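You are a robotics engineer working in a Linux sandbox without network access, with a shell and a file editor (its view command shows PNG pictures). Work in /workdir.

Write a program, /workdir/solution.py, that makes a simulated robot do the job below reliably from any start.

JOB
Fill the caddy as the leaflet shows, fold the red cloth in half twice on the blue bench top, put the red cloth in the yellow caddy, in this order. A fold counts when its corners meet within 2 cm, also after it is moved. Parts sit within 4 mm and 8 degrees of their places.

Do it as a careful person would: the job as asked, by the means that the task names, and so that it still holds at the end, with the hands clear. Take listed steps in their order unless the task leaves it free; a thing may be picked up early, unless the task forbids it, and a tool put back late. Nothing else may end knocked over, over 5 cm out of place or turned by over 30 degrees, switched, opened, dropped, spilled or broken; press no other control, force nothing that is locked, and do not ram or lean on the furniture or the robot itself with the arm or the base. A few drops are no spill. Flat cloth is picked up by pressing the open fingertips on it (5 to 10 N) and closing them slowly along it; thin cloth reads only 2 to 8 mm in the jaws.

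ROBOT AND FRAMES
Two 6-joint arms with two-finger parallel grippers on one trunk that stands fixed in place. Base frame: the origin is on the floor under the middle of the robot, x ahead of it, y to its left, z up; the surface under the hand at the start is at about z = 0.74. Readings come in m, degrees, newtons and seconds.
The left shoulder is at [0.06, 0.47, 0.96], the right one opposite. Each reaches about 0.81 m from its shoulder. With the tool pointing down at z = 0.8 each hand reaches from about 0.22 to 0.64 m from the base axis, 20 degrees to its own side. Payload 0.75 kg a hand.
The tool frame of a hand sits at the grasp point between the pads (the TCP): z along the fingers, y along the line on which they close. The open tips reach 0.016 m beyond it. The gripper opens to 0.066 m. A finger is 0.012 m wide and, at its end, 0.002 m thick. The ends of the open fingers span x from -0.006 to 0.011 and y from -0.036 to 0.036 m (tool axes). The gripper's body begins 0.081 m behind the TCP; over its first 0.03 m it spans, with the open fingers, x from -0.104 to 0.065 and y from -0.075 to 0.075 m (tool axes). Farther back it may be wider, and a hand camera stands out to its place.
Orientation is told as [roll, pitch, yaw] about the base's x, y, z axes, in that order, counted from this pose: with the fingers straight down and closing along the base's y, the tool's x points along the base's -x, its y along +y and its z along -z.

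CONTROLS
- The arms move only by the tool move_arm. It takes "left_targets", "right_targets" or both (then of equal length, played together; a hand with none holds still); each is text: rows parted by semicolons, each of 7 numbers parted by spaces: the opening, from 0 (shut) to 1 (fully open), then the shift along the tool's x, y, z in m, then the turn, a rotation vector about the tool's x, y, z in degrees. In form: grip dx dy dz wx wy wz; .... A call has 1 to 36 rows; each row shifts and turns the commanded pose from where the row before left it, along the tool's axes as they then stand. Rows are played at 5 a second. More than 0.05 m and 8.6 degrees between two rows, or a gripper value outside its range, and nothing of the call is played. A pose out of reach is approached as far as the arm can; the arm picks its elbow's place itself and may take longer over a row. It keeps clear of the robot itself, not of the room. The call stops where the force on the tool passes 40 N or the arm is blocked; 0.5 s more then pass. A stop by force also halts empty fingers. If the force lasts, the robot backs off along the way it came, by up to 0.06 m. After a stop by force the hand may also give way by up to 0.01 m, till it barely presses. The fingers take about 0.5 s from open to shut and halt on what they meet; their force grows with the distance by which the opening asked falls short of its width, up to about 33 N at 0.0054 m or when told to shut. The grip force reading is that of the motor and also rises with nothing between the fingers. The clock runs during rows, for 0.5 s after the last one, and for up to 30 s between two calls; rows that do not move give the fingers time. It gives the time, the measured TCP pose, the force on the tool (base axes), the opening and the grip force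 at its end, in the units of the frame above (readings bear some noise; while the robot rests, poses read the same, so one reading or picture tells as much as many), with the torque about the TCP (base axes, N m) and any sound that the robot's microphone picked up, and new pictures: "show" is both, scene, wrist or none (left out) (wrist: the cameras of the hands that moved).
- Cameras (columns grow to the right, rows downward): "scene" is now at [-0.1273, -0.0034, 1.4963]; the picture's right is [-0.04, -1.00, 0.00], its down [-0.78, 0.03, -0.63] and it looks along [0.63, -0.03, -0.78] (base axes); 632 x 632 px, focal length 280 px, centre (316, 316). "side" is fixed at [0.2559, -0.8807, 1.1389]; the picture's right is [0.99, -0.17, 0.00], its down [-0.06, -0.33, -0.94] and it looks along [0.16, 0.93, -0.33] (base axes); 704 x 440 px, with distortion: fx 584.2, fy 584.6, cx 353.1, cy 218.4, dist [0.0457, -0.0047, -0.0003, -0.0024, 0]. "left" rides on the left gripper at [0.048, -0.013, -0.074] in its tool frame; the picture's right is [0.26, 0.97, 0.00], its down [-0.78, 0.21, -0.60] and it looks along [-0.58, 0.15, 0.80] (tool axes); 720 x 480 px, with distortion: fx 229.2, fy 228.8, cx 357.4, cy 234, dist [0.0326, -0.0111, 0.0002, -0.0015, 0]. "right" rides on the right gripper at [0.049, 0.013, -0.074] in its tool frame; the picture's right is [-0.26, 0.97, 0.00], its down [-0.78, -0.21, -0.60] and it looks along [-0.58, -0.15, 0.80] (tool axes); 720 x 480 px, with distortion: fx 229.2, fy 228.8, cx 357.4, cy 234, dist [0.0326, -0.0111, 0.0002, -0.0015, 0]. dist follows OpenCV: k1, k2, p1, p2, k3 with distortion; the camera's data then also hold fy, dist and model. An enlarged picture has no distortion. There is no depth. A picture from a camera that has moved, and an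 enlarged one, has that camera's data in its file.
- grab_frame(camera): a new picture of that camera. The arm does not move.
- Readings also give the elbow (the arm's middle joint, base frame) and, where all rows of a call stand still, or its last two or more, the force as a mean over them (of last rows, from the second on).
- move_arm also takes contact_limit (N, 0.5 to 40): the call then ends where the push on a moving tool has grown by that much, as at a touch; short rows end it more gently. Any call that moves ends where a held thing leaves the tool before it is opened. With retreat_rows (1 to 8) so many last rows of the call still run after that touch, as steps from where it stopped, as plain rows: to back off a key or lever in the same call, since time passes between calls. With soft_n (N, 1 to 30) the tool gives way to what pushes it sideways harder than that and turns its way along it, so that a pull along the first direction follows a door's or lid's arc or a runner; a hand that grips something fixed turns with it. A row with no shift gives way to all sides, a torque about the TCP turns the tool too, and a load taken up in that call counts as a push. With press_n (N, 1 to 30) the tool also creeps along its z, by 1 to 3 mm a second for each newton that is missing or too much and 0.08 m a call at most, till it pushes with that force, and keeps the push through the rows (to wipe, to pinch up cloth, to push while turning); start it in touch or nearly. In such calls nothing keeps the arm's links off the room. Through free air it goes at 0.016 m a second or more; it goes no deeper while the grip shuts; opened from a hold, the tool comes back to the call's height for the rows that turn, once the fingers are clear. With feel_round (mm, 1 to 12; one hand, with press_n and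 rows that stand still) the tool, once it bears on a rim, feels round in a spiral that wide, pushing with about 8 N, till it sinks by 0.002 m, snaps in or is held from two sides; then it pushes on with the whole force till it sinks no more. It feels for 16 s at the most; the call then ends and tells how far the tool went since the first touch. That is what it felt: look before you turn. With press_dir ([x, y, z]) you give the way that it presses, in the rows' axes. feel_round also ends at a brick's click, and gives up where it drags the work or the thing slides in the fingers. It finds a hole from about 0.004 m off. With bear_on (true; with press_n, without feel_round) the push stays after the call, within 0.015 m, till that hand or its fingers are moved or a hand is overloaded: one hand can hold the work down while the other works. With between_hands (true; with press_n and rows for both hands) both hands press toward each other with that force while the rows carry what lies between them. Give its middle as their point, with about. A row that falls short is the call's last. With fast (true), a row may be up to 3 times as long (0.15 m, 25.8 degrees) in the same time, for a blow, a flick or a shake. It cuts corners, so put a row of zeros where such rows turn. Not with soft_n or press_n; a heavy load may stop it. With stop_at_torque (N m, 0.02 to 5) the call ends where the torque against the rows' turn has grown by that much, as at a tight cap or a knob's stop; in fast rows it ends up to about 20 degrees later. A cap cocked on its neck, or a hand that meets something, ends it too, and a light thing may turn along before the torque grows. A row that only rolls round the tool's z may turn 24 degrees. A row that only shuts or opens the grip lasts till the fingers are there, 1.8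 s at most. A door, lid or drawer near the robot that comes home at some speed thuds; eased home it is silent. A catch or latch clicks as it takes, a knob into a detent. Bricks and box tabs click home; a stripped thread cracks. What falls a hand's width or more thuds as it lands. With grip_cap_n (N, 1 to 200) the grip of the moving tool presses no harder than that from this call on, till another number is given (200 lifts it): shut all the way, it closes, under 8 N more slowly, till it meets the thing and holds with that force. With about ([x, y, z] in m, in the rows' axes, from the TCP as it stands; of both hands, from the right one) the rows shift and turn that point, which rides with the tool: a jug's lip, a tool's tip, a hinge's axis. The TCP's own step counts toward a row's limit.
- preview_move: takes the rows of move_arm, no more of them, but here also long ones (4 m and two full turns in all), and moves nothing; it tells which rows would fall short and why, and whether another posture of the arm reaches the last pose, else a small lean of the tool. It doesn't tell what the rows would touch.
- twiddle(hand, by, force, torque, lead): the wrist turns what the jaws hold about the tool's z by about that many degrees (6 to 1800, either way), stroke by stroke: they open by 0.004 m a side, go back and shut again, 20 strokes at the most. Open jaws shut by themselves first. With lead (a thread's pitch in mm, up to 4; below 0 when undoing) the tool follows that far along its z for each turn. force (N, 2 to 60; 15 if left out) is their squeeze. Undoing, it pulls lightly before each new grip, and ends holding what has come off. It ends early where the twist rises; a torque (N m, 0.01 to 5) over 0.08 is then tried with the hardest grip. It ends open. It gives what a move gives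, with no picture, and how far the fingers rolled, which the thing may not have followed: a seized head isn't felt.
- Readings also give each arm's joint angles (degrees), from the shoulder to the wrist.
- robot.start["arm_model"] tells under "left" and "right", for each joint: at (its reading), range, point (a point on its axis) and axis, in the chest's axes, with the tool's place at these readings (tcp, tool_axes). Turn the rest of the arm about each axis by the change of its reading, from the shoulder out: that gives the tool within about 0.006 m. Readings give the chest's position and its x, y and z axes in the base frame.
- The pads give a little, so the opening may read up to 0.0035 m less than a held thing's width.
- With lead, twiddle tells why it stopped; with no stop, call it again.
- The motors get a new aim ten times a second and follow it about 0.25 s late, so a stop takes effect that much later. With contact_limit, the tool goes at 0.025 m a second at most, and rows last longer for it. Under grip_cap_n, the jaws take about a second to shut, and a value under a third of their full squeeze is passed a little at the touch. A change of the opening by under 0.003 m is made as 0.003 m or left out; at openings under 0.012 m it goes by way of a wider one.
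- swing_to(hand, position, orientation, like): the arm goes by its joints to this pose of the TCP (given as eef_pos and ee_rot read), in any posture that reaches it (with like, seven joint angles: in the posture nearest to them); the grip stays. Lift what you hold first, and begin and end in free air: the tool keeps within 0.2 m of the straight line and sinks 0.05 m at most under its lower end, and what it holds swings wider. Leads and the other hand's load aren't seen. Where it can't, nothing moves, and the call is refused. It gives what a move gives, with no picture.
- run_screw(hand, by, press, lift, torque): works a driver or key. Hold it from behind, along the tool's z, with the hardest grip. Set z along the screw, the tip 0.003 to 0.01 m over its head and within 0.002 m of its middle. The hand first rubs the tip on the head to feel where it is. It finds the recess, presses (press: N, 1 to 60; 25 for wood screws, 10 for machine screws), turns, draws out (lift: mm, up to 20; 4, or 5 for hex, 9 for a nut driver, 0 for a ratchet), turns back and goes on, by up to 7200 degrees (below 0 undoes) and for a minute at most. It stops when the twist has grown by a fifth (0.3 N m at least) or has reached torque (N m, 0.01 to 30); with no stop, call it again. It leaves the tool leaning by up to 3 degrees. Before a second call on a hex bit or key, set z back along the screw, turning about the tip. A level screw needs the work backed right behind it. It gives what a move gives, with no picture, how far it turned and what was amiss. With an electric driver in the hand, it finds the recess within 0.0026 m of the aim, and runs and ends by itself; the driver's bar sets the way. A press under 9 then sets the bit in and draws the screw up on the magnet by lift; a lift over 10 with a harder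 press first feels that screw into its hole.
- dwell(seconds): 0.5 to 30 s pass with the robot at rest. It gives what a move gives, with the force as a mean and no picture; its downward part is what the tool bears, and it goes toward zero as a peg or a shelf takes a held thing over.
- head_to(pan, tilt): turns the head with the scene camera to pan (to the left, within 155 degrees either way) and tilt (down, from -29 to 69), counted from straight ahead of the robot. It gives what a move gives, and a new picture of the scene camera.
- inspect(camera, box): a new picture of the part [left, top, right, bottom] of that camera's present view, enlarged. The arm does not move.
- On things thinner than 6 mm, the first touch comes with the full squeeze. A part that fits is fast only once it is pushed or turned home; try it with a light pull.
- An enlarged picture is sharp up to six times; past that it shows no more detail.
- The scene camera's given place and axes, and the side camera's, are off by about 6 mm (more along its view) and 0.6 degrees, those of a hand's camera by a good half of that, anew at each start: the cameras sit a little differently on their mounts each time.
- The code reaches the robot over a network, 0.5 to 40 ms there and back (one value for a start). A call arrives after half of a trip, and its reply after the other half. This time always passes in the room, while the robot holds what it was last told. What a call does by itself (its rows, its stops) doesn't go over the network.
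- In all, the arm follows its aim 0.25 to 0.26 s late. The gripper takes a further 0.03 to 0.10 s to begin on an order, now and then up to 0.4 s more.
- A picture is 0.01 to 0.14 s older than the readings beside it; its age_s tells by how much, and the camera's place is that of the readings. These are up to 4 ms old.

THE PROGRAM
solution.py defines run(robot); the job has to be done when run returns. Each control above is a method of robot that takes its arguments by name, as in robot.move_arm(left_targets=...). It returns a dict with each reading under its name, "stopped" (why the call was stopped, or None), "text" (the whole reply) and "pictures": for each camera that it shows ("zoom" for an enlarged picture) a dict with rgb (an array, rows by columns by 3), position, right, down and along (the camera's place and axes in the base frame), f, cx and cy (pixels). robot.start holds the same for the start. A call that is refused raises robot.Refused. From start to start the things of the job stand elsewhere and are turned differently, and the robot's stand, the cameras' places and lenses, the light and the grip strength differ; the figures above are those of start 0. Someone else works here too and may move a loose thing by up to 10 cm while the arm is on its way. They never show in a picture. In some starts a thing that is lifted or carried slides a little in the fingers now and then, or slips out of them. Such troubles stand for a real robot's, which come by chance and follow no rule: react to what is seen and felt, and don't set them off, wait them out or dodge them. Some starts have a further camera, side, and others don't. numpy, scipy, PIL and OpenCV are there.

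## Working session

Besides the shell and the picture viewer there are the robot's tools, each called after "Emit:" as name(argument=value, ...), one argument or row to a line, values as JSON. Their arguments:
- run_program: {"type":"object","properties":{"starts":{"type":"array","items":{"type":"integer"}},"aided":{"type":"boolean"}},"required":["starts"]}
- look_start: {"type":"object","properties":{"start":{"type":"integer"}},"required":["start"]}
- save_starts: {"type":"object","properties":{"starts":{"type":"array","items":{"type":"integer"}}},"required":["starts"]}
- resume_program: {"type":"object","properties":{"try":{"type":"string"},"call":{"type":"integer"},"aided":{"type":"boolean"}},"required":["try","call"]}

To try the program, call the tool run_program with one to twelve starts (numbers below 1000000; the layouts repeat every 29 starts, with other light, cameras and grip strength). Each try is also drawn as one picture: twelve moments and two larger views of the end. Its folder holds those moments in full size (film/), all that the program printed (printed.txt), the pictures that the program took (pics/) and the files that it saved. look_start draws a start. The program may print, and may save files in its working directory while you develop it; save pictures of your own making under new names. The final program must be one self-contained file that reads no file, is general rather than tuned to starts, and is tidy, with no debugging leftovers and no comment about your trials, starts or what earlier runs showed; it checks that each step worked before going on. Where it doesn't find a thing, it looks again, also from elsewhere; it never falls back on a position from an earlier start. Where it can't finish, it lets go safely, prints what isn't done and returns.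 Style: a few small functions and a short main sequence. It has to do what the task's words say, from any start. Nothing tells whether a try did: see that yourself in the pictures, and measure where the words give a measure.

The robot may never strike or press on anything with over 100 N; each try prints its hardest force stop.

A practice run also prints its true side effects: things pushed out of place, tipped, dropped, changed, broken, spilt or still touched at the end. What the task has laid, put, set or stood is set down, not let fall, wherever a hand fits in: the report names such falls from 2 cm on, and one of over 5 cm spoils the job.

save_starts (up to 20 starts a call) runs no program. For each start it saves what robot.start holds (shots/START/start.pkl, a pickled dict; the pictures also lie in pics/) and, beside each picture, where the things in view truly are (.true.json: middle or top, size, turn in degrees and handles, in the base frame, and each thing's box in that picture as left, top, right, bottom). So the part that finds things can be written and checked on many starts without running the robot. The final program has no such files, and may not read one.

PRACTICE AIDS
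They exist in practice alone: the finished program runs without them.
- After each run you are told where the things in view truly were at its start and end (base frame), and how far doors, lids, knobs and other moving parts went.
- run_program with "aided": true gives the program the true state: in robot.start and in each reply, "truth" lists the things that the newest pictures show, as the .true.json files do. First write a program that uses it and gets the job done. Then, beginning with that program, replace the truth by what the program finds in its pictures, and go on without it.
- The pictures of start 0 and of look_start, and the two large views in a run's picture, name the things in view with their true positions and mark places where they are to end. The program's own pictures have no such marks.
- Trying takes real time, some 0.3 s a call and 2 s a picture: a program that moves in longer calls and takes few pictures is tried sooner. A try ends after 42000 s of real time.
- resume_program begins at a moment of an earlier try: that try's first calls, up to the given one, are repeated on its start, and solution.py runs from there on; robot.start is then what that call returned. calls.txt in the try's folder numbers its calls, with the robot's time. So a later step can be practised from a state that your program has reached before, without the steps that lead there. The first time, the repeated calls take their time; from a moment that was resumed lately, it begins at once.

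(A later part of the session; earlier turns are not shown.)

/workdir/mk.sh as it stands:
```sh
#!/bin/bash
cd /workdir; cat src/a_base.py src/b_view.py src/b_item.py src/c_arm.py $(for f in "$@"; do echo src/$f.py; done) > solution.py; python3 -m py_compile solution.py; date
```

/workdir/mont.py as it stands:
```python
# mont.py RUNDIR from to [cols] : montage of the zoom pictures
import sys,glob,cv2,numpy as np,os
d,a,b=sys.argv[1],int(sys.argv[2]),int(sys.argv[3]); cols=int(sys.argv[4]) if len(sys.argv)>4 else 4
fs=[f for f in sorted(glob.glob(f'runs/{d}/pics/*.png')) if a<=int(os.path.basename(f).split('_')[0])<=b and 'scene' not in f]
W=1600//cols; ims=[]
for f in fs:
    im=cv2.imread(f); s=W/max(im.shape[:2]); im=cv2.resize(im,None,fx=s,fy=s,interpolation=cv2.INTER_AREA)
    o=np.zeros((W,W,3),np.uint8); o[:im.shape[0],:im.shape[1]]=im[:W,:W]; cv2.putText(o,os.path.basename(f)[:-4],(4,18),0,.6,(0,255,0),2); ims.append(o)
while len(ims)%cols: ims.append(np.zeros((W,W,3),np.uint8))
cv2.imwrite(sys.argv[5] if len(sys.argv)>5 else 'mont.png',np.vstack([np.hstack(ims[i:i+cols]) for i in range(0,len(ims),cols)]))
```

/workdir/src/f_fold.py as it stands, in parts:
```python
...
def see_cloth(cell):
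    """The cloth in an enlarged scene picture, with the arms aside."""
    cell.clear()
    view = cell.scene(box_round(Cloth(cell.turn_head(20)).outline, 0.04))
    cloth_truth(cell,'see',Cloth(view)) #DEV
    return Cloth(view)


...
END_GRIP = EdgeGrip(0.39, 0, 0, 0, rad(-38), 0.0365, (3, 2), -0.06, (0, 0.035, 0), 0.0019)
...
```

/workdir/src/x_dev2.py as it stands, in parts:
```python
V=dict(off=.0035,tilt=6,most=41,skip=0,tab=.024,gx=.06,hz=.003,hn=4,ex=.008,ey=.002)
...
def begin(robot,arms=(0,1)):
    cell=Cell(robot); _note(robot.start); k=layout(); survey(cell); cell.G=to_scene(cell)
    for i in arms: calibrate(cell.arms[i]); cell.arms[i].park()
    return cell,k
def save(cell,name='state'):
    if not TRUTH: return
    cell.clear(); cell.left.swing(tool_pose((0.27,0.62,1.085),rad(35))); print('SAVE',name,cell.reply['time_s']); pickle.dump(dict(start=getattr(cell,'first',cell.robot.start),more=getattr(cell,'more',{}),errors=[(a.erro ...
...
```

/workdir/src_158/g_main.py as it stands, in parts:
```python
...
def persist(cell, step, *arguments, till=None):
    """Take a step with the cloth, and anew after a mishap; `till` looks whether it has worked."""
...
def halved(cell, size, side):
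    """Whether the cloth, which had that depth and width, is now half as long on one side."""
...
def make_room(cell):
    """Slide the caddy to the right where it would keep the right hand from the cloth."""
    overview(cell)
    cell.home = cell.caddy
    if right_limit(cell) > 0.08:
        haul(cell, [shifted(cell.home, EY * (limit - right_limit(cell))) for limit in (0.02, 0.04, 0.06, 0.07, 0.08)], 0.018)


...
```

```bash
cd /workdir && cat runs/165_start384/log.txt | cut -c1-200 | grep -v "^see\|^sight"; ls runs/165_start384/pics | grep png | tr '\n' ' '
```

```text
JOB 2 162_start355 {'file': 'fold1', 'do': 'second_fold(cell,Brink(cell,END_GRIP))', 'V': {'stage': 1}}
C see 385.3 [451, 402, 1] rel [[14, -381, 0], [-2, -395, 0], [5, -17, 2]] S 395 pairs 18 21 0.759 0.53 
  seen [[19, -4], [4, -7], [0, -10], [9, -12]] box-own [-123, -25] [-145, -21] size [145, 370] -1
brink 0.5669
felt [-0. -1.] [2, 3, -1] [-2.3, -4.0, 12.2]
felt [-1. -0.] [1, 9, 1] [3.0, 18.7, -9.2]
felt [-1. -0.] [-3, 0, -4] [5.7, 18.2, -10.4]
C see 412.1 [451, 402, 1] rel [[14, -381, 0], [-2, -395, 0], [5, -17, 2]] S 395 pairs 18 21 0.759 0.53 
  seen [[19, -4], [4, -7], [0, -10], [9, -12]] box-own [-123, -25] [-145, -21] size [145, 370] -1
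edge [  20.1 -214.6   -0.3] 0.392
F edge [[-19, 13, 1], [-14, -3, 3], [-3, -367, 1], [-19, -382, 1]] d [-6, 379] S 395 0.0655
felt [-0. -1.] [5, -1, -1] [-1.2, 0.4, 4.1]
slid l t 422.5 [0.374 0.532 0.758] [-0.4 -5.2 -1.4 -0.5 -0.2  0.2] F [-6.7, -4.5, 11.4] gap 0.0655 0.0
C see 427.7 [416, 610, -20] rel [[25, -375, 21], [10, -390, 21], [6, -10, 16]] S 391 pairs 20 21 0.759 0.52 
  seen [[22, -1], [8, -7], [-7, -24], [22, -29]] box-own [-118, -21] [-140, -25] size [140, 375] 0
edge [-8.3 -1.1  1. ] 0.392
F edge [[-26, 8, -20], [-20, -2, -4], [-8, -367, 1], [-23, -382, 1]] d [-8, 378] S 391 0.0655
align [-1, 4, 0]
align [11, 0, 0]
under l t 444.7 [0.386 0.565 0.748] [ 0.8  0.4  0.4 -0.2 -0.  -0.3] F [-1.1, -1.0, -7.1] gap 0.0659 0.0
F st0 [[-25, 11, -11], [-19, -3, -1], [-8, -367, 1], [-23, -382, 1]] d [-7, 379] S 393 0.0659
  tip [-7, -12, -5] [-1.1, -1.0, -7.1]
F st2 [[-28, 6, -18], [-19, -3, -3], [-8, -367, 1], [-23, -382, 1]] d [-8, 376] S 389 0.0533
  tip [-7, -10, -2] [-1.3, -1.7, -6.6]
F st4 [[-27, 13, -7], [-19, -3, 0], [-8, -367, 1], [-23, -382, 1]] d [-8, 380] S 395 0.0414
  tip [-6, -4, 1] [-2.4, -1.3, -6.3]
F st6 [[-27, 14, 4], [-19, -2, 2], [-8, -367, 1], [-23, -382, 1]] d [-8, 381] S 396 0.0288
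  tip [-6, 1, 4] [-1.2, -2.3, -6.8]
shut l t 450.2 [0.386 0.581 0.764] [ 1.2  0.1  4.1 -0.2 -0.5 -0.2] F [-0.8, -1.3, -0.7] gap 0.0029 26.2
F shut [[-28, 11, 20], [-20, -3, 18], [-8, -365, 1], [-22, -380, 1]] d [-9, 377] S 392 0.0029
  tool [[-31, 27, -32], [-52, -257, 215], [-38, -269, 224], [-39, 17, -22]] 0.0029 26.2
apex 0.0025
switch [-6.8 -1.7 -0.2  0.1 -0.1 -0.6]
offset [-1, 4, 0]
drift [0, 1, 0] [-2, 4, 0] 0.392
F mid [[-20, -341, 65], [-15, -334, 51], [-8, -365, 1], [-22, -380, 1]] d [-3, 35] S 75 0.0025
drift [0, 1, 0] [-2, 4, 0] 0.392
drift [0, 1, 0] [-2, 4, 0] 0.392
drift [0, 1, 0] [-1, 0, 0] 0.392
drift [0, 1, 0] [-1, -4, 0] 0.392
laid l t 460.6 [0.39  0.218 0.766] [ 0.3 -0.  -0.4  0.3 -0.3  0.2] F [-7.8, 10.2, 5.1] gap 0.0025 26.4
F laid [[-20, -391, 26], [-16, -382, 15], [-7, -377, 1], [-21, -392, 1]] d [-4, -2] S 31 0.0025
F fold2 [[-20, -395, 6], [-15, -381, 4], [-10, -375, 1], [-24, -389, 3]] d [-1, -6] S 23 0.0259
409_scene.png 410_scene.png 411_zoom.png 412_scene.png 413_zoom.png 437_scene.png 438_zoom.png 441_left.png 449_scene.png 450_zoom.png 454_zoom.png 460_zoom.png 465_zoom.png 466_zoom.png 468_zoom.png 469_zoom.png 471_zoom.png 472_zoom.png 474_zoom.png 475_zoom.png 479_zoom.png 480_zoom.png 483_zoom.png 485_zoom.png 487_zoom.png 489_zoom.png 491_zoom.png 493_zoom.png 497_zoom.png 
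```

```bash
cd /workdir && grep -n "def again" -A24 src/x_dev*.py | cut -c1-240; grep -n "def job" -A14 src/x_dev*.py | cut -c1-240; ls q
```

```text
src/x_dev.py:48:def again(robot):
src/x_dev.py-49-    """pop the next queued experiment and rebuild the cell of its try"""
src/x_dev.py-50-    import os,types
src/x_dev.py-51-    jobs=eval(open('/workdir/queue.txt').read())
src/x_dev.py-52-    here=np.array(robot.start['left_joint angles']); t=robot.start['time_s']
src/x_dev.py-53-    for i,(name,kw) in enumerate(jobs):
src/x_dev.py-54-        if not any(abs(float(l.split()[1])-t)<.11 and 'swing_to' in l for l in open(f'/workdir/runs/{name}/calls.txt') if l[0].isdigit()): continue
src/x_dev.py-55-        try: os.close(os.open(f'/workdir/q/{i}',os.O_CREAT|os.O_EXCL)); break
src/x_dev.py-56-        except FileExistsError: pass
src/x_dev.py-57-    print('JOB',i,name,kw)
src/x_dev.py-58-    s=pickle.load(open(f"/workdir/runs/{kw.pop('state',name)}/{kw.pop('file','state')}.pkl","rb"))
src/x_dev.py-59-    first=s.get('start') or pickle.load(open(f"/workdir/shots/{name.split('start')[1]}/start.pkl",'rb'))
src/x_dev.py-60-    cell=Cell(types.SimpleNamespace(start=first)); cell.robot,cell.reply,cell.first,cell.more=robot,robot.start,first,s.get('more',{}); _note(first)
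src/x_dev.py-61-    cell.home=cell.more.get('home'); cell.caddy,cell.G,cell.scene_error=s['caddy'],s['G'],s['se']
src/x_dev.py-62-    for a,e in zip(cell.arms,s['errors']): a.errors,a.doubt,a.aim,a.leaning=e; a.grip=.45
src/x_dev.py-63-    cell.lenses['scene']=View(cell.call('head_to',pan=s.get('pan',0),tilt=50)['pictures']['scene'])
src/x_dev.py-64-    return cell,kw
```

```bash
cd /workdir && python3 t128.py 158 164; cat src/o1.py; cat src/g_main.py
```

```text
name brink drawn_x drawn_y clipped seen tab offx offy dx dy dx0 dy0 shy shz rel e0 e3
160/353 729 0 0 0 -1 20 4 2 12 4 8 2 2 6 2 -22 -9
160/349 721 0 0 0 -5 30 4 4 4 5 0 1 0 3 0 -18 -5
162/344 728 0 0 0 0 21 -1 -2 0 2 2 4 3 8 0 -20 -9
162/340 579 0 0 0 -5 28 0 1 6 -3 6 -4 0 4 2 -20 -8
162/346 741 0 0 0 0 21 -1 0 4 0 5 0 1 5 0 -18 -7
164/391 633 0 0 0 2 26 -1 2 0 2 2 0 0 2 2 -19 -7
162/369 566 0 0 0 0 26 -1 -1 0 -1 0 0 2 4 3 -20 -7
162/372 746 0 0 0 0 27 -1 -2 4 -1 6 1 3 5 1 -19 -7
164/397 678 0 0 0 0 24 -1 0 5 0 6 0 3 4 0 -17 -7
162/353 729 0 0 0 -1 17 -1 -2 -3 -2 -2 0 3 7 0 -14 -2
164/393 631 0 1 0 1 21 -1 1 0 -2 2 -4 2 5 2 -12 -1
164/383 528 0 1 1 -4 23 -1 5 -6 -6 -4 -10 -2 3 1 -16 -5
162/363 632 0 1 1 -1 25 -1 1 6 0 6 0 2 5 0 -12 -1
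160/332 780 0 1 0 -1 21 3 1 5 3 2 2 3 6 0 -13 -1
164/405 623 -1 1 2 -11 17 -1 1 -6 -2 -5 -4 3 5 4 -27 -8
164/385 783 0 1 0 -4 19 -1 -1 1 2 2 2 3 7 0 -13 -1
162/365 731 0 2 1 0 20 -1 2 2 0 2 -2 1 6 0 -14 -2
162/350 735 1 2 0 0 23 -1 0 -4 -4 -3 -4 1 6 1 -16 -3
160/363 632 0 2 1 1 28 3 3 5 0 2 -2 2 4 4 -16 -4
160/340 579 0 2 2 -4 26 4 6 12 7 8 1 1 6 2 -19 -6
162/342 628 0 2 1 2 28 -2 2 -2 -2 0 -4 1 6 2 -18 -5
160/326 577 0 2 2 2 24 4 6 6 7 2 1 2 5 0 -15 -3
160/371 637 0 2 1 -3 28 4 7 8 2 4 -6 0 6 4 -16 -5
160/370 627 0 2 2 -3 27 4 7 8 2 4 -4 1 3 1 -25 -9
160/342 628 0 3 2 -7 29 3 6 -2 1 -5 -5 1 5 2 -17 -4
164/399 630 0 4 3 -6 26 -1 4 0 0 2 -4 2 4 2 -17 -6
160/367 627 0 4 2 -3 28 4 7 8 6 4 -1 1 6 4 -14 -3
164/386 629 0 4 3 -2 24 -1 3 0 0 1 -4 3 6 4 -17 -5
164/381 925 2 6 3 -5 12 -3 7 1 8 4 0 -2 3 -14 -19 -8
160/369 567 2 9 4 8 29 3 11 10 4 6 -7 0 3 4 -30 -11
162/367 627 4 16 4 13 38 -4 8 -2 -8 2 -16 1 3 0 -21 -7
164/389 530 0 18 17 13 30 1 21 -7 -4 -8 -24 0 5 3 -28 -8
164/396 624 4 18 17 17 37 -5 19 -2 -4 3 -24 1 3 2 -16 -6
162/355 578 5 24 4 21 38 -4 7 -8 -14 -4 -20 2 2 4 -22 -7
164/384 566 6 32 28 24 44 -5 31 -10 -4 -4 -34 0 3 6 -23 -8
@guarded
def run(robot):
    cell,k=begin(robot); rng=np.random.default_rng(k)
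    for part in PARTS[5:]:
        view=overview(cell); pose=locate(cell,view,part,[]); spots=free_spots(cell,view)
        arm,goal,grip,yaw=choose_move(cell,spots,part,pose[:3,3]); tilt=np.degrees(np.arccos(-grip[2,2])); first=goal[:3,3]
        if np.allclose(goal,seat(cell.caddy,part)): continue
        for rep in range(8):
            V['plain']=rep%4==3
            print('plan',arm.side,goal[:3,3],np.degrees([np.arccos(-grip[2,2]),yaw]).round(),'PLAIN'*V['plain'])
            try:
                take(arm,part,pose,grip); set_down(arm,part,goal,yaw)
            except Trouble as t:
                print('TROUBLE',t); recover(arm,part,spots)
            view=overview(cell); print('after',TRUTH[N[part.name]]['tilt'])
            if TRUTH[N[part.name]]['tilt']>20: break
            pose=locate(cell,view,part,[])
            near=spots[norm(spots-first,axis=1)<.045]
            for s in rng.permutation(near):
                way=plan(arm,part,pose[:3,3],s,[tilt])
                if way: goal=frame(origin=s); grip,yaw=way; break
        V['plain']=0
        print('stow',stow(cell,part))
# ---------------------------------------------------------------- the job

def withdraw(cell):
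    """Let go safely: what a hand holds is lowered first."""
    for arm in cell.arms:
        with contextlib.suppress(Trouble, cell.robot.Refused):
            drop = (arm.tip() if arm.held is None else (arm.hand() @ arm.held)[:3, 3])[2] - BENCH - 0.01
            if arm.grip == 0 and arm.reading("finger_gap") > 0.001 and drop > 0.01:
                arm.move(arm.eased(shifted(arm.hand(), -UP * drop)), contact_limit=15)
        with contextlib.suppress(Trouble, cell.robot.Refused):
            arm.held = None
            arm.jaws(max(arm.grip, 0.7))
            if arm.tip()[2] < BENCH + 0.15:
                rise(arm)


def persist(cell, step, *arguments, till=None):
    """Take a step with the cloth, and anew after a mishap; `till` looks whether it has worked."""
    for _ in range(3):
        try:
            outcome = step(cell, *arguments)
            if till is None:
                return outcome
        except Trouble as trouble:
            print(f"{trouble}; trying again")
            withdraw(cell)
        if till and till():
            return
    raise Trouble(f"the step '{step.__name__.replace('_', ' ')}' doesn't work")


def halved(cell, size, side):
    """Whether the cloth, which had that depth and width, is now half as long on one side."""
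    cloth = see_cloth(cell)
    seen = np.array([cloth.depth, cloth.width])
    if np.abs(seen - size / (1 + np.eye(2)[side])).max() < 0.035:
        return True
    if np.abs(seen - size).max() < 0.045:
        return False
    raise Trouble("the cloth is out of shape")


def in_bay(cell):
    """Whether the cloth lies in the caddy's bay."""
    cloth = see_cloth(cell)
    cloth_truth(cell,'bay',F=cell.caddy@frame(origin=BAY)) #DEV
    return norm((apply(inv(cell.caddy), cloth.middle) - BAY)[:2]) < 0.07


def make_room(cell):
    """Slide the caddy to the right where it would keep the right hand from the cloth."""
    overview(cell)
    cell.home = cell.caddy
    if right_limit(cell) > 0.08:
        haul(cell, [shifted(cell.home, EY * (limit - right_limit(cell))) for limit in (0.02, 0.04, 0.06, 0.07, 0.08)], 0.018)


def fold(cell):
    make_room(cell)
    flat = see_cloth(cell)
    size = np.array([flat.depth, flat.width])
    persist(cell, first_fold, flat.depth, till=lambda: halved(cell, size, 0))
    cell.more=dict(size=size,home=cell.home); save(cell,'fold1') #DEV
    persist(cell, second_fold, persist(cell, Brink, END_GRIP), till=lambda: halved(cell, size / (2, 1), 1))


def put_away(cell):
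    """Slide the caddy within the left hand's reach, and lay the cloth in it."""
    haul(cell, BERTHS, 0.018)
    recalibrate(cell.left)
    errors = cell.left.errors
    persist(cell, turn_cloth)
    cell.more=dict(home=cell.home,errors=errors); save(cell,'turned') #DEV
    persist(cell, lay_in, persist(cell, Brink, CORNER_GRIP), errors, till=lambda: in_bay(cell))


def slide_back(cell):
    if cell.home is not None:
        haul(cell, [cell.home], 0.026)


def check(cell):
    """Look it all over; a part that has left its hole is put back."""
    missing = [part.name for part in PARTS if not (seated(cell, part) or stow(cell, part))] + ["cloth"] * (not in_bay(cell))
    if missing:
        raise Trouble(f"not seen in the caddy: {', '.join(missing)}")


def run(robot):
    cell = Cell(robot)
    todo = {"fill the caddy": fill, "fold the cloth": fold, "put the cloth in the caddy": put_away,
            "slide the caddy back": slide_back, "check it all": check}
    try:
        _note(robot.start) #DEV
        survey(cell)
        if TRUTH: cell.G=to_scene(cell) #DEV
        for arm in cell.arms:
            calibrate(arm)
        for name, step in list(todo.items()):
            step(cell)
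            del todo[name]
            save(cell,step.__name__) #DEV
        print("The job is done.")
    except Exception as trouble:
        import traceback; print(traceback.format_exc()[-900:]) #DEV
        withdraw(cell)
            slide_back(cell)
            todo.pop("slide the caddy back", None)
        print(f"Stopped, because {trouble}. Not done: {', '.join(todo)}.")
```

```bash
cd /workdir && grep -n "def begin" -A10 src/x_dev*.py | cut -c1-200; grep -n "def guarded" -A10 src/x_dev*.py | cut -c1-200; cat > src/o3.py <<'E'
@guarded
def run(robot):
    cell,k=begin(robot)
    make_room(cell)
    flat = see_cloth(cell)
    size = np.array([flat.depth, flat.width])
    persist(cell, first_fold, flat.depth, till=lambda: halved(cell, size, 0))
    cell.more=dict(size=size,home=cell.home); save(cell,'fold1')
    V['stage']=1
    persist(cell, second_fold, persist(cell, Brink, END_GRIP), till=lambda: halved(cell, size / (2, 1), 1))
E
./mk.sh d_fill e_haul f_fold x_dev x_dev2 g_main o3
```

```text
src/x_dev2.py:19:def begin(robot,arms=(0,1)):
src/x_dev2.py-20-    cell=Cell(robot); _note(robot.start); k=layout(); survey(cell); cell.G=to_scene(cell)
src/x_dev2.py-21-    for i in arms: calibrate(cell.arms[i]); cell.arms[i].park()
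src/x_dev2.py-22-    return cell,k
src/x_dev2.py-23-def save(cell,name='state'):
src/x_dev2.py-24-    if not TRUTH: return
src/x_dev2.py-25-    cell.clear(); cell.left.swing(tool_pose((0.27,0.62,1.085),rad(35))); print('SAVE',name,cell.reply['time_s']); pickle.dump(dict(start=getattr(cell,'first',cell.robot.start),more=ge
src/x_dev2.py-26-def start_no(robot):
src/x_dev2.py-27-    import glob
src/x_dev2.py-28-    for f in glob.glob('/workdir/shots/*/start.pkl'):
src/x_dev2.py-29-        s=pickle.load(open(f,'rb'))
src/x_dev.py:33:def guarded(f):
src/x_dev.py-34-    def run(robot):
src/x_dev.py-35-        try: f(robot)
src/x_dev.py-36-        except Exception:
src/x_dev.py-37-            import traceback; print(traceback.format_exc()[-700:])
src/x_dev.py-38-    return run
src/x_dev.py-39-N={'purple':'purple capped bottle','blue':'blue capped bottle','green':'green capped bottle','red':'red capped bottle','spirit':'small spirit bottle','thermometer':'thermometer case','
src/x_dev.py-40-D=[]
src/x_dev.py-41-def keep(tag,v,arm,part,**more):
src/x_dev.py-42-    D.append(dict(tag=tag,k=part.name,rgb=cv2.imencode('.png',v.rgb.astype(np.uint8))[1],pose=v.pose,focal=v.focal,centre=v.centre,dist=v.dist,hand=arm.hand(),truth=dict(TRUTH.get(N[pa
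src/x_dev.py-43-    pickle.dump(D[-1],open('d.pkl','ab'))
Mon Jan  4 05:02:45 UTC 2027
```

Emit:
run_program(
  starts=[1022,1051,1080,1034,1063,1092,1027,1056],
  aided=true,
)

```text
start 1022: the program ran to its end; ended at 174 s after 160 calls; force stops 0; side effects: none; picture: runs/166_start1022/film.png
truly, at the start (base frame, m): red capped bottle middle [0.364, -0.163, 0.782], turned 6.0 degrees; green capped bottle middle [0.26, -0.416, 0.782], turned 12.0 degrees; blue capped bottle middle [0.33, -0.567, 0.782], turned -50.0 degrees; purple capped bottle middle [0.254, -0.258, 0.782], turned 51.0 degrees; small spirit bottle middle [0.254, -0.187, 0.785], turned 55.0 degrees; thermometer case middle [0.611, -0.166, 0.807], turned -106.0 degrees; black labelling marker middle [0.625, -0.12, 0.807], turned -106.0 degrees; red cloth middle [0.384, 0.06, 0.741], its own corners [[0.226, 0.256, 0.741], [0.234, -0.127, 0.742], [0.533, -0.13, 0.741], [0.525, 0.252, 0.741]], 100% lying open; blue bench top top [0.56, -0.045, 0.74], turned -90.0 degrees; yellow caddy top [0.455, -0.322, 0.745], turned -90.0 degrees; yellow caddy middle [0.455, -0.35, 0.757], turned -90.0 degrees; pen stand middle [0.618, -0.143, 0.755], turned -106.0 degrees
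truly, at the end (base frame, m): red capped bottle middle [0.379, -0.172, 0.782], turned -3.0 degrees; green capped bottle middle [0.26, -0.416, 0.782], turned 12.0 degrees; blue capped bottle middle [0.33, -0.567, 0.782], turned -50.0 degrees; purple capped bottle middle [0.254, -0.258, 0.782], turned 51.0 degrees; small spirit bottle middle [0.254, -0.187, 0.785], turned 55.0 degrees; thermometer case middle [0.611, -0.166, 0.807], turned -106.0 degrees; black labelling marker middle [0.625, -0.12, 0.807], turned -106.0 degrees; red cloth middle [0.361, 0.317, 0.746], its own corners [[0.426, 0.22, 0.747], [0.426, 0.232, 0.741], [0.425, 0.221, 0.743], [0.426, 0.228, 0.744]], 27% lying open; blue bench top top [0.56, -0.045, 0.74], turned -90.0 degrees; yellow caddy top [0.455, -0.322, 0.745], turned -90.0 degrees

start 1051: the program ran to its end; ended at 178 s after 164 calls; force stops 0; side effects: none; picture: runs/166_start1051/film.png
truly, at the start (base frame, m): red capped bottle middle [0.364, -0.163, 0.782], turned 6.0 degrees; green capped bottle middle [0.26, -0.416, 0.782], turned 12.0 degrees; blue capped bottle middle [0.33, -0.567, 0.782], turned -50.0 degrees; purple capped bottle middle [0.254, -0.258, 0.782], turned 51.0 degrees; small spirit bottle middle [0.254, -0.187, 0.785], turned 55.0 degrees; thermometer case middle [0.611, -0.166, 0.807], turned -106.0 degrees; black labelling marker middle [0.625, -0.12, 0.807], turned -106.0 degrees; red cloth middle [0.384, 0.06, 0.741], its own corners [[0.226, 0.256, 0.741], [0.234, -0.127, 0.742], [0.533, -0.13, 0.741], [0.525, 0.252, 0.741]], 100% lying open; blue bench top top [0.56, -0.045, 0.74], turned -90.0 degrees; yellow caddy top [0.455, -0.322, 0.745], turned -90.0 degrees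; yellow caddy middle [0.455, -0.35, 0.757], turned -90.0 degrees; pen stand middle [0.618, -0.143, 0.755], turned -106.0 degrees
truly, at the end (base frame, m): red capped bottle middle [0.38, -0.173, 0.782], turned 2.0 degrees; green capped bottle middle [0.26, -0.416, 0.782], turned 12.0 degrees; blue capped bottle middle [0.33, -0.567, 0.782], turned -50.0 degrees; purple capped bottle middle [0.254, -0.258, 0.782], turned 51.0 degrees; small spirit bottle middle [0.254, -0.187, 0.785], turned 55.0 degrees; thermometer case middle [0.611, -0.166, 0.807], turned -106.0 degrees; black labelling marker middle [0.625, -0.12, 0.807], turned -106.0 degrees; red cloth middle [0.363, 0.316, 0.746], its own corners [[0.423, 0.219, 0.747], [0.431, 0.232, 0.741], [0.43, 0.218, 0.742], [0.428, 0.227, 0.745]], 27% lying open; blue bench top top [0.56, -0.045, 0.74], turned -90.0 degrees; yellow caddy top [0.455, -0.322, 0.745], turned -90.0 degrees; yellow caddy middle [0.455, -0.35, 0.757], turned -90.0 degrees

start 1080: the program ran to its end; ended at 174 s after 164 calls; force stops 0; side effects: none; picture: runs/166_start1080/film.png
truly, at the start (base frame, m): red capped bottle middle [0.364, -0.163, 0.782], turned 6.0 degrees; green capped bottle middle [0.26, -0.416, 0.782], turned 12.0 degrees; blue capped bottle middle [0.33, -0.567, 0.782], turned -50.0 degrees; purple capped bottle middle [0.254, -0.259, 0.782], turned 51.0 degrees; small spirit bottle middle [0.254, -0.187, 0.785], turned 55.0 degrees; thermometer case middle [0.611, -0.166, 0.807], turned -107.0 degrees; black labelling marker middle [0.625, -0.12, 0.807], turned -107.0 degrees; red cloth middle [0.384, 0.06, 0.741], its own corners [[0.226, 0.256, 0.741], [0.234, -0.127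, 0.742], [0.533, -0.13, 0.741], [0.525, 0.252, 0.741]], 100% lying open; blue bench top top [0.56, -0.045, 0.74], turned -90.0 degrees; yellow caddy top [0.455, -0.322, 0.745], turned -90.0 degrees; yellow caddy middle [0.455, -0.35, 0.757], turned -90.0 degrees; pen stand middle [0.618, -0.143, 0.755], turned -107.0 degrees; leaflet middle [0.754, 0.155, 0.873], turned -92.0 degrees
truly, at the end (base frame, m): red capped bottle middle [0.382, -0.174, 0.782], turned 0.0 degrees; green capped bottle middle [0.26, -0.416, 0.782], turned 12.0 degrees; blue capped bottle middle [0.33, -0.567, 0.782], turned -50.0 degrees; purple capped bottle middle [0.254, -0.259, 0.782], turned 51.0 degrees; small spirit bottle middle [0.254, -0.187, 0.785], turned 55.0 degrees; thermometer case middle [0.611, -0.166, 0.807], turned -107.0 degrees; black labelling marker middle [0.625, -0.12, 0.807], turned -107.0 degrees; red cloth middle [0.382, 0.326, 0.747], its own corners [[0.444, 0.23, 0.749], [0.444, 0.238, 0.741], [0.446, 0.228, 0.742], [0.444, 0.235, 0.744]], 27% lying open; blue bench top top [0.56, -0.045, 0.74], turned -90.0 degrees; yellow caddy top [0.455, -0.322, 0.745], turned -90.0 degrees; yellow caddy middle [0.455, -0.35, 0.757], turned -90.0 degrees

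start 1034: the program ran to its end; ended at 180 s after 167 calls; force stops 0; side effects: none; picture: runs/166_start1034/film.png
truly, at the start (base frame, m): red capped bottle middle [0.289, -0.35, 0.782], turned 91.0 degrees; green capped bottle middle [0.371, -0.133, 0.782], turned 115.0 degrees; blue capped bottle middle [0.24, -0.276, 0.782], turned -91.0 degrees; purple capped bottle middle [0.265, -0.432, 0.782], turned -9.0 degrees; small spirit bottle middle [0.232, -0.227, 0.785], turned -100.0 degrees; thermometer case middle [0.604, -0.099, 0.807], turned -100.0 degrees; black labelling marker middle [0.612, -0.052, 0.807], turned -100.0 degrees; red cloth middle [0.418, 0.088, 0.741], its own corners [[0.254, 0.279, 0.741], [0.274, -0.103, 0.742], [0.573, -0.097, 0.741], [0.553, 0.285, 0.741]], 100% lying open; blue bench top top [0.56, 0.005, 0.74], turned -90.0 degrees; yellow caddy top [0.509, -0.32, 0.745], turned -172.0 degrees; yellow caddy middle [0.481, -0.324, 0.757], turned -172.0 degrees; pen stand middle [0.608, -0.076, 0.755], turned -100.0 degrees
truly, at the end (base frame, m): red capped bottle middle [0.289, -0.35, 0.782], turned 91.0 degrees; green capped bottle middle [0.364, -0.147, 0.782], turned 116.0 degrees; blue capped bottle middle [0.24, -0.276, 0.782], turned -91.0 degrees; purple capped bottle middle [0.265, -0.432, 0.782], turned -9.0 degrees; small spirit bottle middle [0.232, -0.227, 0.785], turned -100.0 degrees; thermometer case middle [0.604, -0.099, 0.807], turned -100.0 degrees; black labelling marker middle [0.612, -0.052, 0.807], turned -100.0 degrees; red cloth middle [0.381, 0.362, 0.746], its own corners [[0.446, 0.27, 0.747], [0.44, 0.276, 0.741], [0.45, 0.266, 0.743], [0.448, 0.273, 0.745]],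 28% lying open; blue bench top top [0.56, 0.005, 0.74], turned -90.0 degrees; yellow caddy top [0.509, -0.32, 0.745], turned -172.0 degrees

start 1063: the program ran to its end; ended at 197 s after 180 calls; force stops 0; side effects: none; picture: runs/166_start1063/film.png
truly, at the start (base frame, m): red capped bottle middle [0.289, -0.35, 0.782], turned 91.0 degrees; green capped bottle middle [0.371, -0.133, 0.782], turned 115.0 degrees; blue capped bottle middle [0.24, -0.276, 0.782], turned -91.0 degrees; purple capped bottle middle [0.265, -0.432, 0.782], turned -9.0 degrees; small spirit bottle middle [0.232, -0.227, 0.785], turned -100.0 degrees; thermometer case middle [0.604, -0.099, 0.807], turned -100.0 degrees; black labelling marker middle [0.612, -0.052, 0.807], turned -100.0 degrees; red cloth middle [0.418, 0.088, 0.741], its own corners [[0.254, 0.279, 0.741], [0.274, -0.103, 0.742], [0.573, -0.097, 0.741], [0.553, 0.285, 0.741]], 100% lying open; blue bench top top [0.56, 0.005, 0.74], turned -90.0 degrees; yellow caddy top [0.509, -0.32, 0.745], turned -172.0 degrees; yellow caddy middle [0.481, -0.324, 0.757], turned -172.0 degrees; pen stand middle [0.608, -0.076, 0.755], turned -100.0 degrees; leaflet middle [0.769, 0.062, 0.873], turned -94.0 degrees
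truly, at the end (base frame, m): red capped bottle middle [0.289, -0.35, 0.782], turned 91.0 degrees; green capped bottle middle [0.369, -0.15, 0.782], turned 113.0 degrees; blue capped bottle middle [0.24, -0.276, 0.782], turned -91.0 degrees; purple capped bottle middle [0.265, -0.432, 0.782], turned -9.0 degrees; small spirit bottle middle [0.232, -0.227, 0.785], turned -100.0 degrees; thermometer case middle [0.604, -0.099, 0.807], turned -100.0 degrees; black labelling marker middle [0.612, -0.052, 0.807], turned -100.0 degrees; red cloth middle [0.379, 0.389, 0.746], its own corners [[0.439, 0.298, 0.756], [0.442, 0.302, 0.741], [0.445, 0.291, 0.742], [0.441, 0.298, 0.745]], 27% lying open; blue bench top top [0.56, 0.005, 0.74], turned -90.0 degrees; yellow caddy top [0.509, -0.32, 0.745], turned -172.0 degrees

start 1092: the program ran to its end; ended at 179 s after 165 calls; force stops 0; side effects: none; picture: runs/166_start1092/film.png
truly, at the start (base frame, m): red capped bottle middle [0.289, -0.35, 0.782], turned 92.0 degrees; green capped bottle middle [0.371, -0.133, 0.782], turned 115.0 degrees; blue capped bottle middle [0.24, -0.276, 0.782], turned -91.0 degrees; purple capped bottle middle [0.265, -0.432, 0.782], turned -9.0 degrees; small spirit bottle middle [0.232, -0.227, 0.785], turned -100.0 degrees; thermometer case middle [0.604, -0.099, 0.807], turned -100.0 degrees; black labelling marker middle [0.612, -0.052, 0.807], turned -100.0 degrees; red cloth middle [0.418, 0.088, 0.741], its own corners [[0.254, 0.279, 0.741], [0.274, -0.103, 0.742], [0.573, -0.097, 0.741], [0.553, 0.285, 0.741]], 100% lying open; blue bench top top [0.56, 0.005, 0.74], turned -90.0 degrees; yellow caddy top [0.509, -0.32, 0.745], turned -172.0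 degrees; yellow caddy middle [0.481, -0.324, 0.757], turned -172.0 degrees; pen stand middle [0.608, -0.076, 0.755], turned -100.0 degrees
truly, at the end (base frame, m): red capped bottle middle [0.289, -0.35, 0.782], turned 92.0 degrees; green capped bottle middle [0.369, -0.148, 0.782], turned 114.0 degrees; blue capped bottle middle [0.24, -0.276, 0.782], turned -91.0 degrees; purple capped bottle middle [0.265, -0.432, 0.782], turned -9.0 degrees; small spirit bottle middle [0.232, -0.227, 0.785], turned -100.0 degrees; thermometer case middle [0.604, -0.099, 0.807], turned -100.0 degrees; black labelling marker middle [0.612, -0.052, 0.807], turned -100.0 degrees; red cloth middle [0.368, 0.364, 0.746], its own corners [[0.429, 0.265, 0.749], [0.433, 0.281, 0.741], [0.432, 0.266, 0.742], [0.433, 0.276, 0.745]], 26% lying open; blue bench top top [0.56, 0.005, 0.74], turned -90.0 degrees; yellow caddy top [0.509, -0.32, 0.745], turned -172.0 degrees

start 1027: the program ran to its end; ended at 175 s after 162 calls; force stops 0; side effects: none; picture: runs/166_start1027/film.png
truly, at the start (base frame, m): red capped bottle middle [0.269, -0.446, 0.782], turned -63.0 degrees; green capped bottle middle [0.274, -0.356, 0.782], turned -107.0 degrees; blue capped bottle middle [0.263, -0.554, 0.782], turned -49.0 degrees; purple capped bottle middle [0.42, -0.227, 0.782], turned 9.0 degrees; small spirit bottle middle [0.35, -0.222, 0.785], turned 122.0 degrees; thermometer case middle [0.643, -0.229, 0.807], turned -94.0 degrees; black labelling marker middle [0.646, -0.181, 0.807], turned -94.0 degrees; red cloth middle [0.415, 0.072, 0.741], its own corners [[0.259, 0.269, 0.741], [0.263, -0.113, 0.742], [0.562, -0.119, 0.741], [0.558, 0.263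, 0.741]], 100% lying open; blue bench top top [0.56, -0.095, 0.74], turned -90.0 degrees; yellow caddy top [0.467, -0.477, 0.745], turned 75.0 degrees; yellow caddy middle [0.474, -0.45, 0.757], turned 75.0 degrees; leaflet middle [0.682, 0.089, 0.873], turned -89.0 degrees; pen stand middle [0.645, -0.205, 0.755], turned -94.0 degrees
truly, at the end (base frame, m): red capped bottle middle [0.269, -0.446, 0.782], turned -63.0 degrees; green capped bottle middle [0.274, -0.356, 0.782], turned -107.0 degrees; blue capped bottle middle [0.263, -0.554, 0.782], turned -49.0 degrees; purple capped bottle middle [0.42, -0.227, 0.782], turned 9.0 degrees; small spirit bottle middle [0.35, -0.222, 0.785], turned 122.0 degrees; thermometer case middle [0.643, -0.229, 0.807], turned -94.0 degrees; black labelling marker middle [0.646, -0.181, 0.807], turned -94.0 degrees; red cloth middle [0.386, 0.269, 0.746], its own corners [[0.455, 0.175, 0.747], [0.445, 0.183, 0.741], [0.452, 0.175, 0.743], [0.45, 0.177, 0.744]], 28% lying open; blue bench top top [0.56, -0.095, 0.74], turned -90.0 degrees; yellow caddy top [0.467, -0.477, 0.745], turned 75.0 degrees; yellow caddy middle [0.474, -0.45, 0.757], turned 75.0 degrees

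start 1056: the program ran to its end; ended at 176 s after 166 calls; force stops 0; side effects: none; picture: runs/166_start1056/film.png
truly, at the start (base frame, m): red capped bottle middle [0.269, -0.446, 0.782], turned -63.0 degrees; green capped bottle middle [0.274, -0.356, 0.782], turned -107.0 degrees; blue capped bottle middle [0.263, -0.554, 0.782], turned -49.0 degrees; purple capped bottle middle [0.42, -0.227, 0.782], turned 9.0 degrees; small spirit bottle middle [0.35, -0.222, 0.785], turned 122.0 degrees; thermometer case middle [0.643, -0.229, 0.807], turned -94.0 degrees; black labelling marker middle [0.646, -0.181, 0.807], turned -94.0 degrees; red cloth middle [0.415, 0.072, 0.741], its own corners [[0.259, 0.269, 0.741], [0.263, -0.113, 0.742], [0.562, -0.119, 0.741], [0.558, 0.263, 0.741]], 100% lying open; blue bench top top [0.56, -0.095, 0.74], turned -90.0 degrees; yellow caddy top [0.467, -0.477, 0.745], turned 75.0 degrees; yellow caddy middle [0.474, -0.45, 0.757], turned 75.0 degrees; leaflet middle [0.682, 0.089, 0.873], turned -89.0 degrees; pen stand middle [0.645, -0.205, 0.755], turned -94.0 degrees
truly, at the end (base frame, m): red capped bottle middle [0.269, -0.446, 0.782], turned -63.0 degrees; green capped bottle middle [0.274, -0.356, 0.782], turned -107.0 degrees; blue capped bottle middle [0.263, -0.554, 0.782], turned -49.0 degrees; purple capped bottle middle [0.42, -0.227, 0.782], turned 9.0 degrees; small spirit bottle middle [0.35, -0.222, 0.785], turned 122.0 degrees; thermometer case middle [0.643, -0.229, 0.807], turned -94.0 degrees; black labelling marker middle [0.646, -0.181, 0.807], turned -94.0 degrees; red cloth middle [0.393, 0.295, 0.747], its own corners [[0.453, 0.203, 0.749], [0.461, 0.211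, 0.741], [0.465, 0.201, 0.742], [0.454, 0.204, 0.745]], 28% lying open; blue bench top top [0.56, -0.095, 0.74], turned -90.0 degrees; yellow caddy top [0.467, -0.477, 0.745], turned 75.0 degrees; yellow caddy middle [0.474, -0.45, 0.757], turned 75.0 degrees
```

```bash
cd /workdir && for s in 1022 1051 1080 1034 1063 1092 1027 1056; do echo == $s; grep -E "^F (st|shut|fold2)|^under" runs/166_start$s/log.txt | cut -c1-120; grep "^F edge" runs/166_start$s/log.txt | tail -1 | cut -c1-100; done
```

```text
== 1022
under l t 150.7 [0.386 0.574 0.747] [-0.6 -0.6 -0.1  0.1  0.1  0.2] F [6.8, 5.8, -6.5] gap 0.0655 0.2
F st0 [[-4, -7, -13], [-4, -16, -2], [-5, -384, 1], [-5, -396, 2]] d [1, 379] S 389 0.0655
F st2 [[-3, -5, -3], [-3, -17, 3], [-5, -384, 1], [-5, -396, 2]] d [2, 379] S 391 0.054
F st4 [[-4, -5, 6], [-4, -17, 8], [-5, -384, 1], [-5, -396, 2]] d [1, 379] S 391 0.041
F st6 [[-6, -5, 6], [-5, -17, 8], [-5, -384, 1], [-5, -396, 2]] d [0, 379] S 391 0.028
F shut [[-6, -4, 20], [-5, -15, 19], [-4, -381, 1], [-5, -392, 2]] d [-1, 377] S 388 0.0025
F fold2 [[-6, -400, 7], [-6, -392, 4], [-6, -388, 1], [-7, -399, 3]] d [1, -2] S 13 0.026
F edge [[-5, -10, -22], [-6, -16, -6], [-5, -384, 1], [-5, -396, 2]] d [0, 377] S 387 0.0655
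== 1051
under l t 155.1 [0.38  0.574 0.748] [-1.9 -2.   0.6 -0.5  0.2 -0.4] F [3.1, 1.4, -0.6] gap 0.0657 0.1
F st0 [[-12, -6, -16], [-4, -13, -5], [-5, -383, 1], [-4, -394, 2]] d [-3, 379] S 388 0.0657
F st2 [[-10, -5, -12], [-2, -14, -4], [-5, -383, 1], [-4, -394, 2]] d [-1, 379] S 389 0.0536
F st4 [[-9, -2, 0], [-2, -13, 0], [-5, -383, 1], [-4, -394, 2]] d [-1, 381] S 392 0.0406
F st6 [[-10, -2, 5], [-3, -12, 3], [-5, -383, 1], [-4, -394, 2]] d [-2, 381] S 392 0.0288
F shut [[-11, -4, 21], [-4, -14, 20], [-5, -380, 1], [-4, -392, 2]] d [-3, 377] S 388 0.0025
F fold2 [[-16, -399, 7], [-11, -391, 5], [-8, -386, 1], [-9, -400, 2]] d [-5, -2] S 16 0.0264
F edge [[-9, -7, -19], [-3, -13, -5], [-5, -383, 1], [-4, -394, 2]] d [-1, 378] S 388 0.066
== 1080
under l t 151.5 [0.393 0.57  0.748] [-0.5 -1.   0.2 -0.1 -0.2 -0.1] F [3.9, 2.0, 2.3] gap 0.0657 0.1
F st0 [[-5, -4, -14], [-5, -10, -2], [-8, -381, 1], [-5, -391, 2]] d [1, 379] S 387 0.0657
F st2 [[-5, -7, -14], [-4, -11, 0], [-8, -381, 1], [-5, -391, 2]] d [2, 377] S 384 0.0529
F st4 [[-6, -2, -7], [-3, -10, 0], [-8, -381, 1], [-5, -391, 2]] d [2, 380] S 389 0.0405
F st6 [[-5, 0, 3], [-4, -10, 3], [-8, -381, 1], [-5, -391, 2]] d [2, 381] S 391 0.029
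F shut [[-6, -2, 19], [-4, -11, 16], [-8, -380, 1], [-5, -390, 2]] d [1, 379] S 388 0.0032
F fold2 [[-10, -383, 9], [-10, -378, 4], [-10, -375, 1], [-7, -385, 2]] d [-1, -1] S 11 0.026
F edge [[-4, -4, -15], [-4, -10, -3], [-8, -381, 1], [-5, -391, 2]] d [2, 379] S 387 0.0659
== 1034
under l t 157.0 [0.393 0.617 0.748] [-0.1  0.3  0.9 -0.2  0.1 -0.3] F [-2.3, -2.5, -5.7] gap 0.0656 0.0
F st0 [[-5, -2, -10], [-1, -9, -3], [-15, -380, 1], [-5, -389, 3]] d [7, 379] S 387 0.0656
F st2 [[-7, -1, -6], [-2, -9, 1], [-15, -380, 1], [-5, -389, 3]] d [5, 379] S 388 0.0537
F st4 [[-8, -1, 1], [-3, -9, 5], [-15, -380, 1], [-5, -389, 3]] d [4, 379] S 388 0.041
F st6 [[-7, -3, 11], [-3, -10, 9], [-15, -380, 1], [-5, -389, 3]] d [5, 378] S 386 0.0282
F shut [[-7, -3, 17], [-3, -10, 14], [-15, -380, 1], [-5, -389, 3]] d [5, 378] S 386 0.0031
F fold2 [[-10, -396, 7], [-8, -393, 5], [-16, -390, 1], [-6, -400, 3]] d [2, 0] S 14 0.0262
F edge [[-7, -6, -21], [-3, -10, -9], [-15, -380, 1], [-5, -389, 3]] d [4, 376] S 384 0.066
== 1063
under l t 175.0 [0.393 0.632 0.751] [ 1.9  1.   3.4  0.4 -0.3 -0.3] F [-7.8, -7.1, 3.8] gap 0.0659 0.0
F st0 [[-2, -7, -22], [1, -10, -5], [-4, -380, 1], [-2, -391, 2]] d [2, 377] S 385 0.0659
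F st2 [[-4, -22, -32], [0, -11, -7], [-4, -380, 1], [-2, -391, 2]] d [1, 369] S 380 0.0533
F st4 [[-7, -25, -33], [-1, -10, -4], [-4, -380, 1], [-2, -391, 2]] d [-1, 368] S 381 0.0411
F st6 [[-11, -27, -32], [-3, -10, -3], [-4, -380, 1], [-2, -391, 2]] d [-4, 367] S 381 0.0281
F shut [[-18, -15, -15], [-4, -3, 25], [-1, -367, 1], [1, -377, 2]] d [-11, 363] S 375 0.0033
F fold2 [[-8, -372, 16], [-6, -372, 5], [-5, -368, 1], [-2, -379, 2]] d [-4, 1] S 17 0.0266
F edge [[-2, -17, -32], [0, -12, -10], [-4, -380, 1], [-2, -391, 2]] d [2, 371] S 379 0.0659
== 1092
under l t 156.6 [0.391 0.622 0.748] [ 0.5 -0.8  0.4 -0.2  0.3 -0.1] F [-3.0, -1.8, -6.5] gap 0.0661 0.1
F st0 [[-6, -2, -13], [-4, -12, -1], [-7, -381, 1], [-6, -394, 2]] d [1, 381] S 392 0.0661
F st2 [[-7, 0, -5], [-4, -12, 0], [-7, -381, 1], [-6, -394, 2]] d [1, 382] S 394 0.0539
F st4 [[-7, 1, 1], [-4, -12, 2], [-7, -381, 1], [-6, -394, 2]] d [1, 382] S 395 0.0415
F st6 [[-7, 0, 7], [-4, -12, 4], [-7, -381, 1], [-6, -394, 2]] d [1, 382] S 394 0.0281
F shut [[-10, -3, 17], [-5, -14, 14], [-7, -381, 1], [-6, -393, 2]] d [-1, 379] S 390 0.0032
F fold2 [[-13, -400, 9], [-9, -389, 5], [-9, -384, 1], [-10, -399, 2]] d [-1, -3] S 18 0.0261
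F edge [[-7, -3, -15], [-4, -13, -3], [-7, -381, 1], [-6, -394, 2]] d [1, 380] S 391 0.0661
== 1027
under l t 152.2 [0.392 0.526 0.748] [-0.2 -0.7  0.2  0.   0.2  0.3] F [8.0, 6.6, -6.2] gap 0.0659 0.0
F st0 [[1, -8, -25], [0, -8, -9], [-8, -377, 1], [-1, -385, 3]] d [5, 373] S 378 0.0659
F st2 [[0, -5, -19], [0, -7, -6], [-8, -377, 1], [-1, -385, 3]] d [4, 375] S 381 0.0536
F st4 [[-3, -1, -12], [-2, -6, -1], [-8, -377, 1], [-1, -385, 3]] d [2, 378] S 384 0.041
F st6 [[-5, 0, -8], [-3, -6, 2], [-8, -377, 1], [-1, -385, 3]] d [0, 378] S 385 0.0284
F shut [[2, 1, 21], [0, -5, 19], [-9, -376, 1], [-2, -384, 3]] d [6, 378] S 385 0.0029
F fold2 [[-2, -388, 7], [-7, -386, 4], [-12, -380, 1], [-5, -388, 3]] d [4, -3] S 14 0.0266
F edge [[1, -3, -21], [-1, -6, -9], [-8, -377, 1], [-1, -385, 3]] d [4, 376] S 383 0.0659
== 1056
under l t 152.0 [0.387 0.526 0.747] [-0.5 -0.4 -0.7  0.1  0.3  0. ] F [5.5, 3.8, -8.1] gap 0.0659 0.0
F st0 [[-6, -2, -18], [-1, -9, -3], [-7, -378, 1], [-3, -389, 2]] d [2, 378] S 387 0.0659
F st2 [[-10, 0, -13], [-3, -8, 0], [-7, -378, 1], [-3, -389, 2]] d [-2, 379] S 389 0.054
F st4 [[-11, 1, -4], [-4, -8, 6], [-7, -378, 1], [-3, -389, 2]] d [-3, 380] S 389 0.0408
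F st6 [[-12, 2, 8], [-6, -9, 15], [-7, -378, 1], [-3, -389, 2]] d [-4, 379] S 391 0.0289
F shut [[-11, 6, 24], [-8, 0, 22], [-1, -355, 1], [2, -366, 2]] d [-10, 363] S 372 0.0027
F fold2 [[-9, -364, 9], [-8, -363, 5], [-1, -356, 1], [2, -366, 2]] d [-10, -2] S 14 0.0259
F edge [[-6, -6, -27], [-2, -9, -7], [-7, -378, 1], [-3, -389, 2]] d [1, 376] S 383 0.0659
```

```bash
cd /workdir && ls runs/166_start1056/pics | grep png | tail -22 | tr '\n' ' '; echo;  ls runs/166_start1063/pics | grep png | tail -22 | tr '\n' ' '; grep -A12 "^F st6" runs/166_start1056/log.txt | cut -c1-200 | head -8
```

```text
135_zoom.png 139_zoom.png 146_zoom.png 151_zoom.png 152_zoom.png 155_zoom.png 156_zoom.png 158_zoom.png 159_zoom.png 161_zoom.png 162_zoom.png 165_zoom.png 166_zoom.png 170_zoom.png 172_zoom.png 174_zoom.png 176_zoom.png 178_zoom.png 181_zoom.png 186_zoom.png 187_scene.png 188_zoom.png 
153_zoom.png 157_zoom.png 164_zoom.png 170_zoom.png 171_zoom.png 174_zoom.png 175_zoom.png 177_zoom.png 178_zoom.png 180_zoom.png 181_zoom.png 184_zoom.png 185_zoom.png 189_zoom.png 191_zoom.png 193_zoom.png 195_zoom.png 197_zoom.png 198_zoom.png 203_zoom.png 204_scene.png 205_zoom.png F st6 [[-12, 2, 8], [-6, -9, 15], [-7, -378, 1], [-3, -389, 2]] d [-4, 379] S 391 0.0289
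  tip [-4, -1, 6] [-3.8, -2.9, -6.9]
shut l t 157.3 [0.388 0.542 0.761] [ 1.  -0.2  1.6 -0.4 -0.1 -0. ] F [-5.2, -4.2, 6.2] gap 0.0027 28.2
F shut [[-11, 6, 24], [-8, 0, 22], [-1, -355, 1], [2, -366, 2]] d [-10, 363] S 372 0.0027
  tool [[-48, 22, -37], [-58, -246, 205], [-62, -255, 211], [-51, 19, -32]] 0.0027 28.2
apex 0.0024
switch [ 2.2  2.4 -1.   0.  -0.   0. ]
offset [-6, 21, 0]
```

```bash
cd /workdir && python3 mont.py 166_start1056 151 165 4 m1.png; python3 mont.py 166_start1063 170 184 4 m2.png
```

```text
(no output)
```

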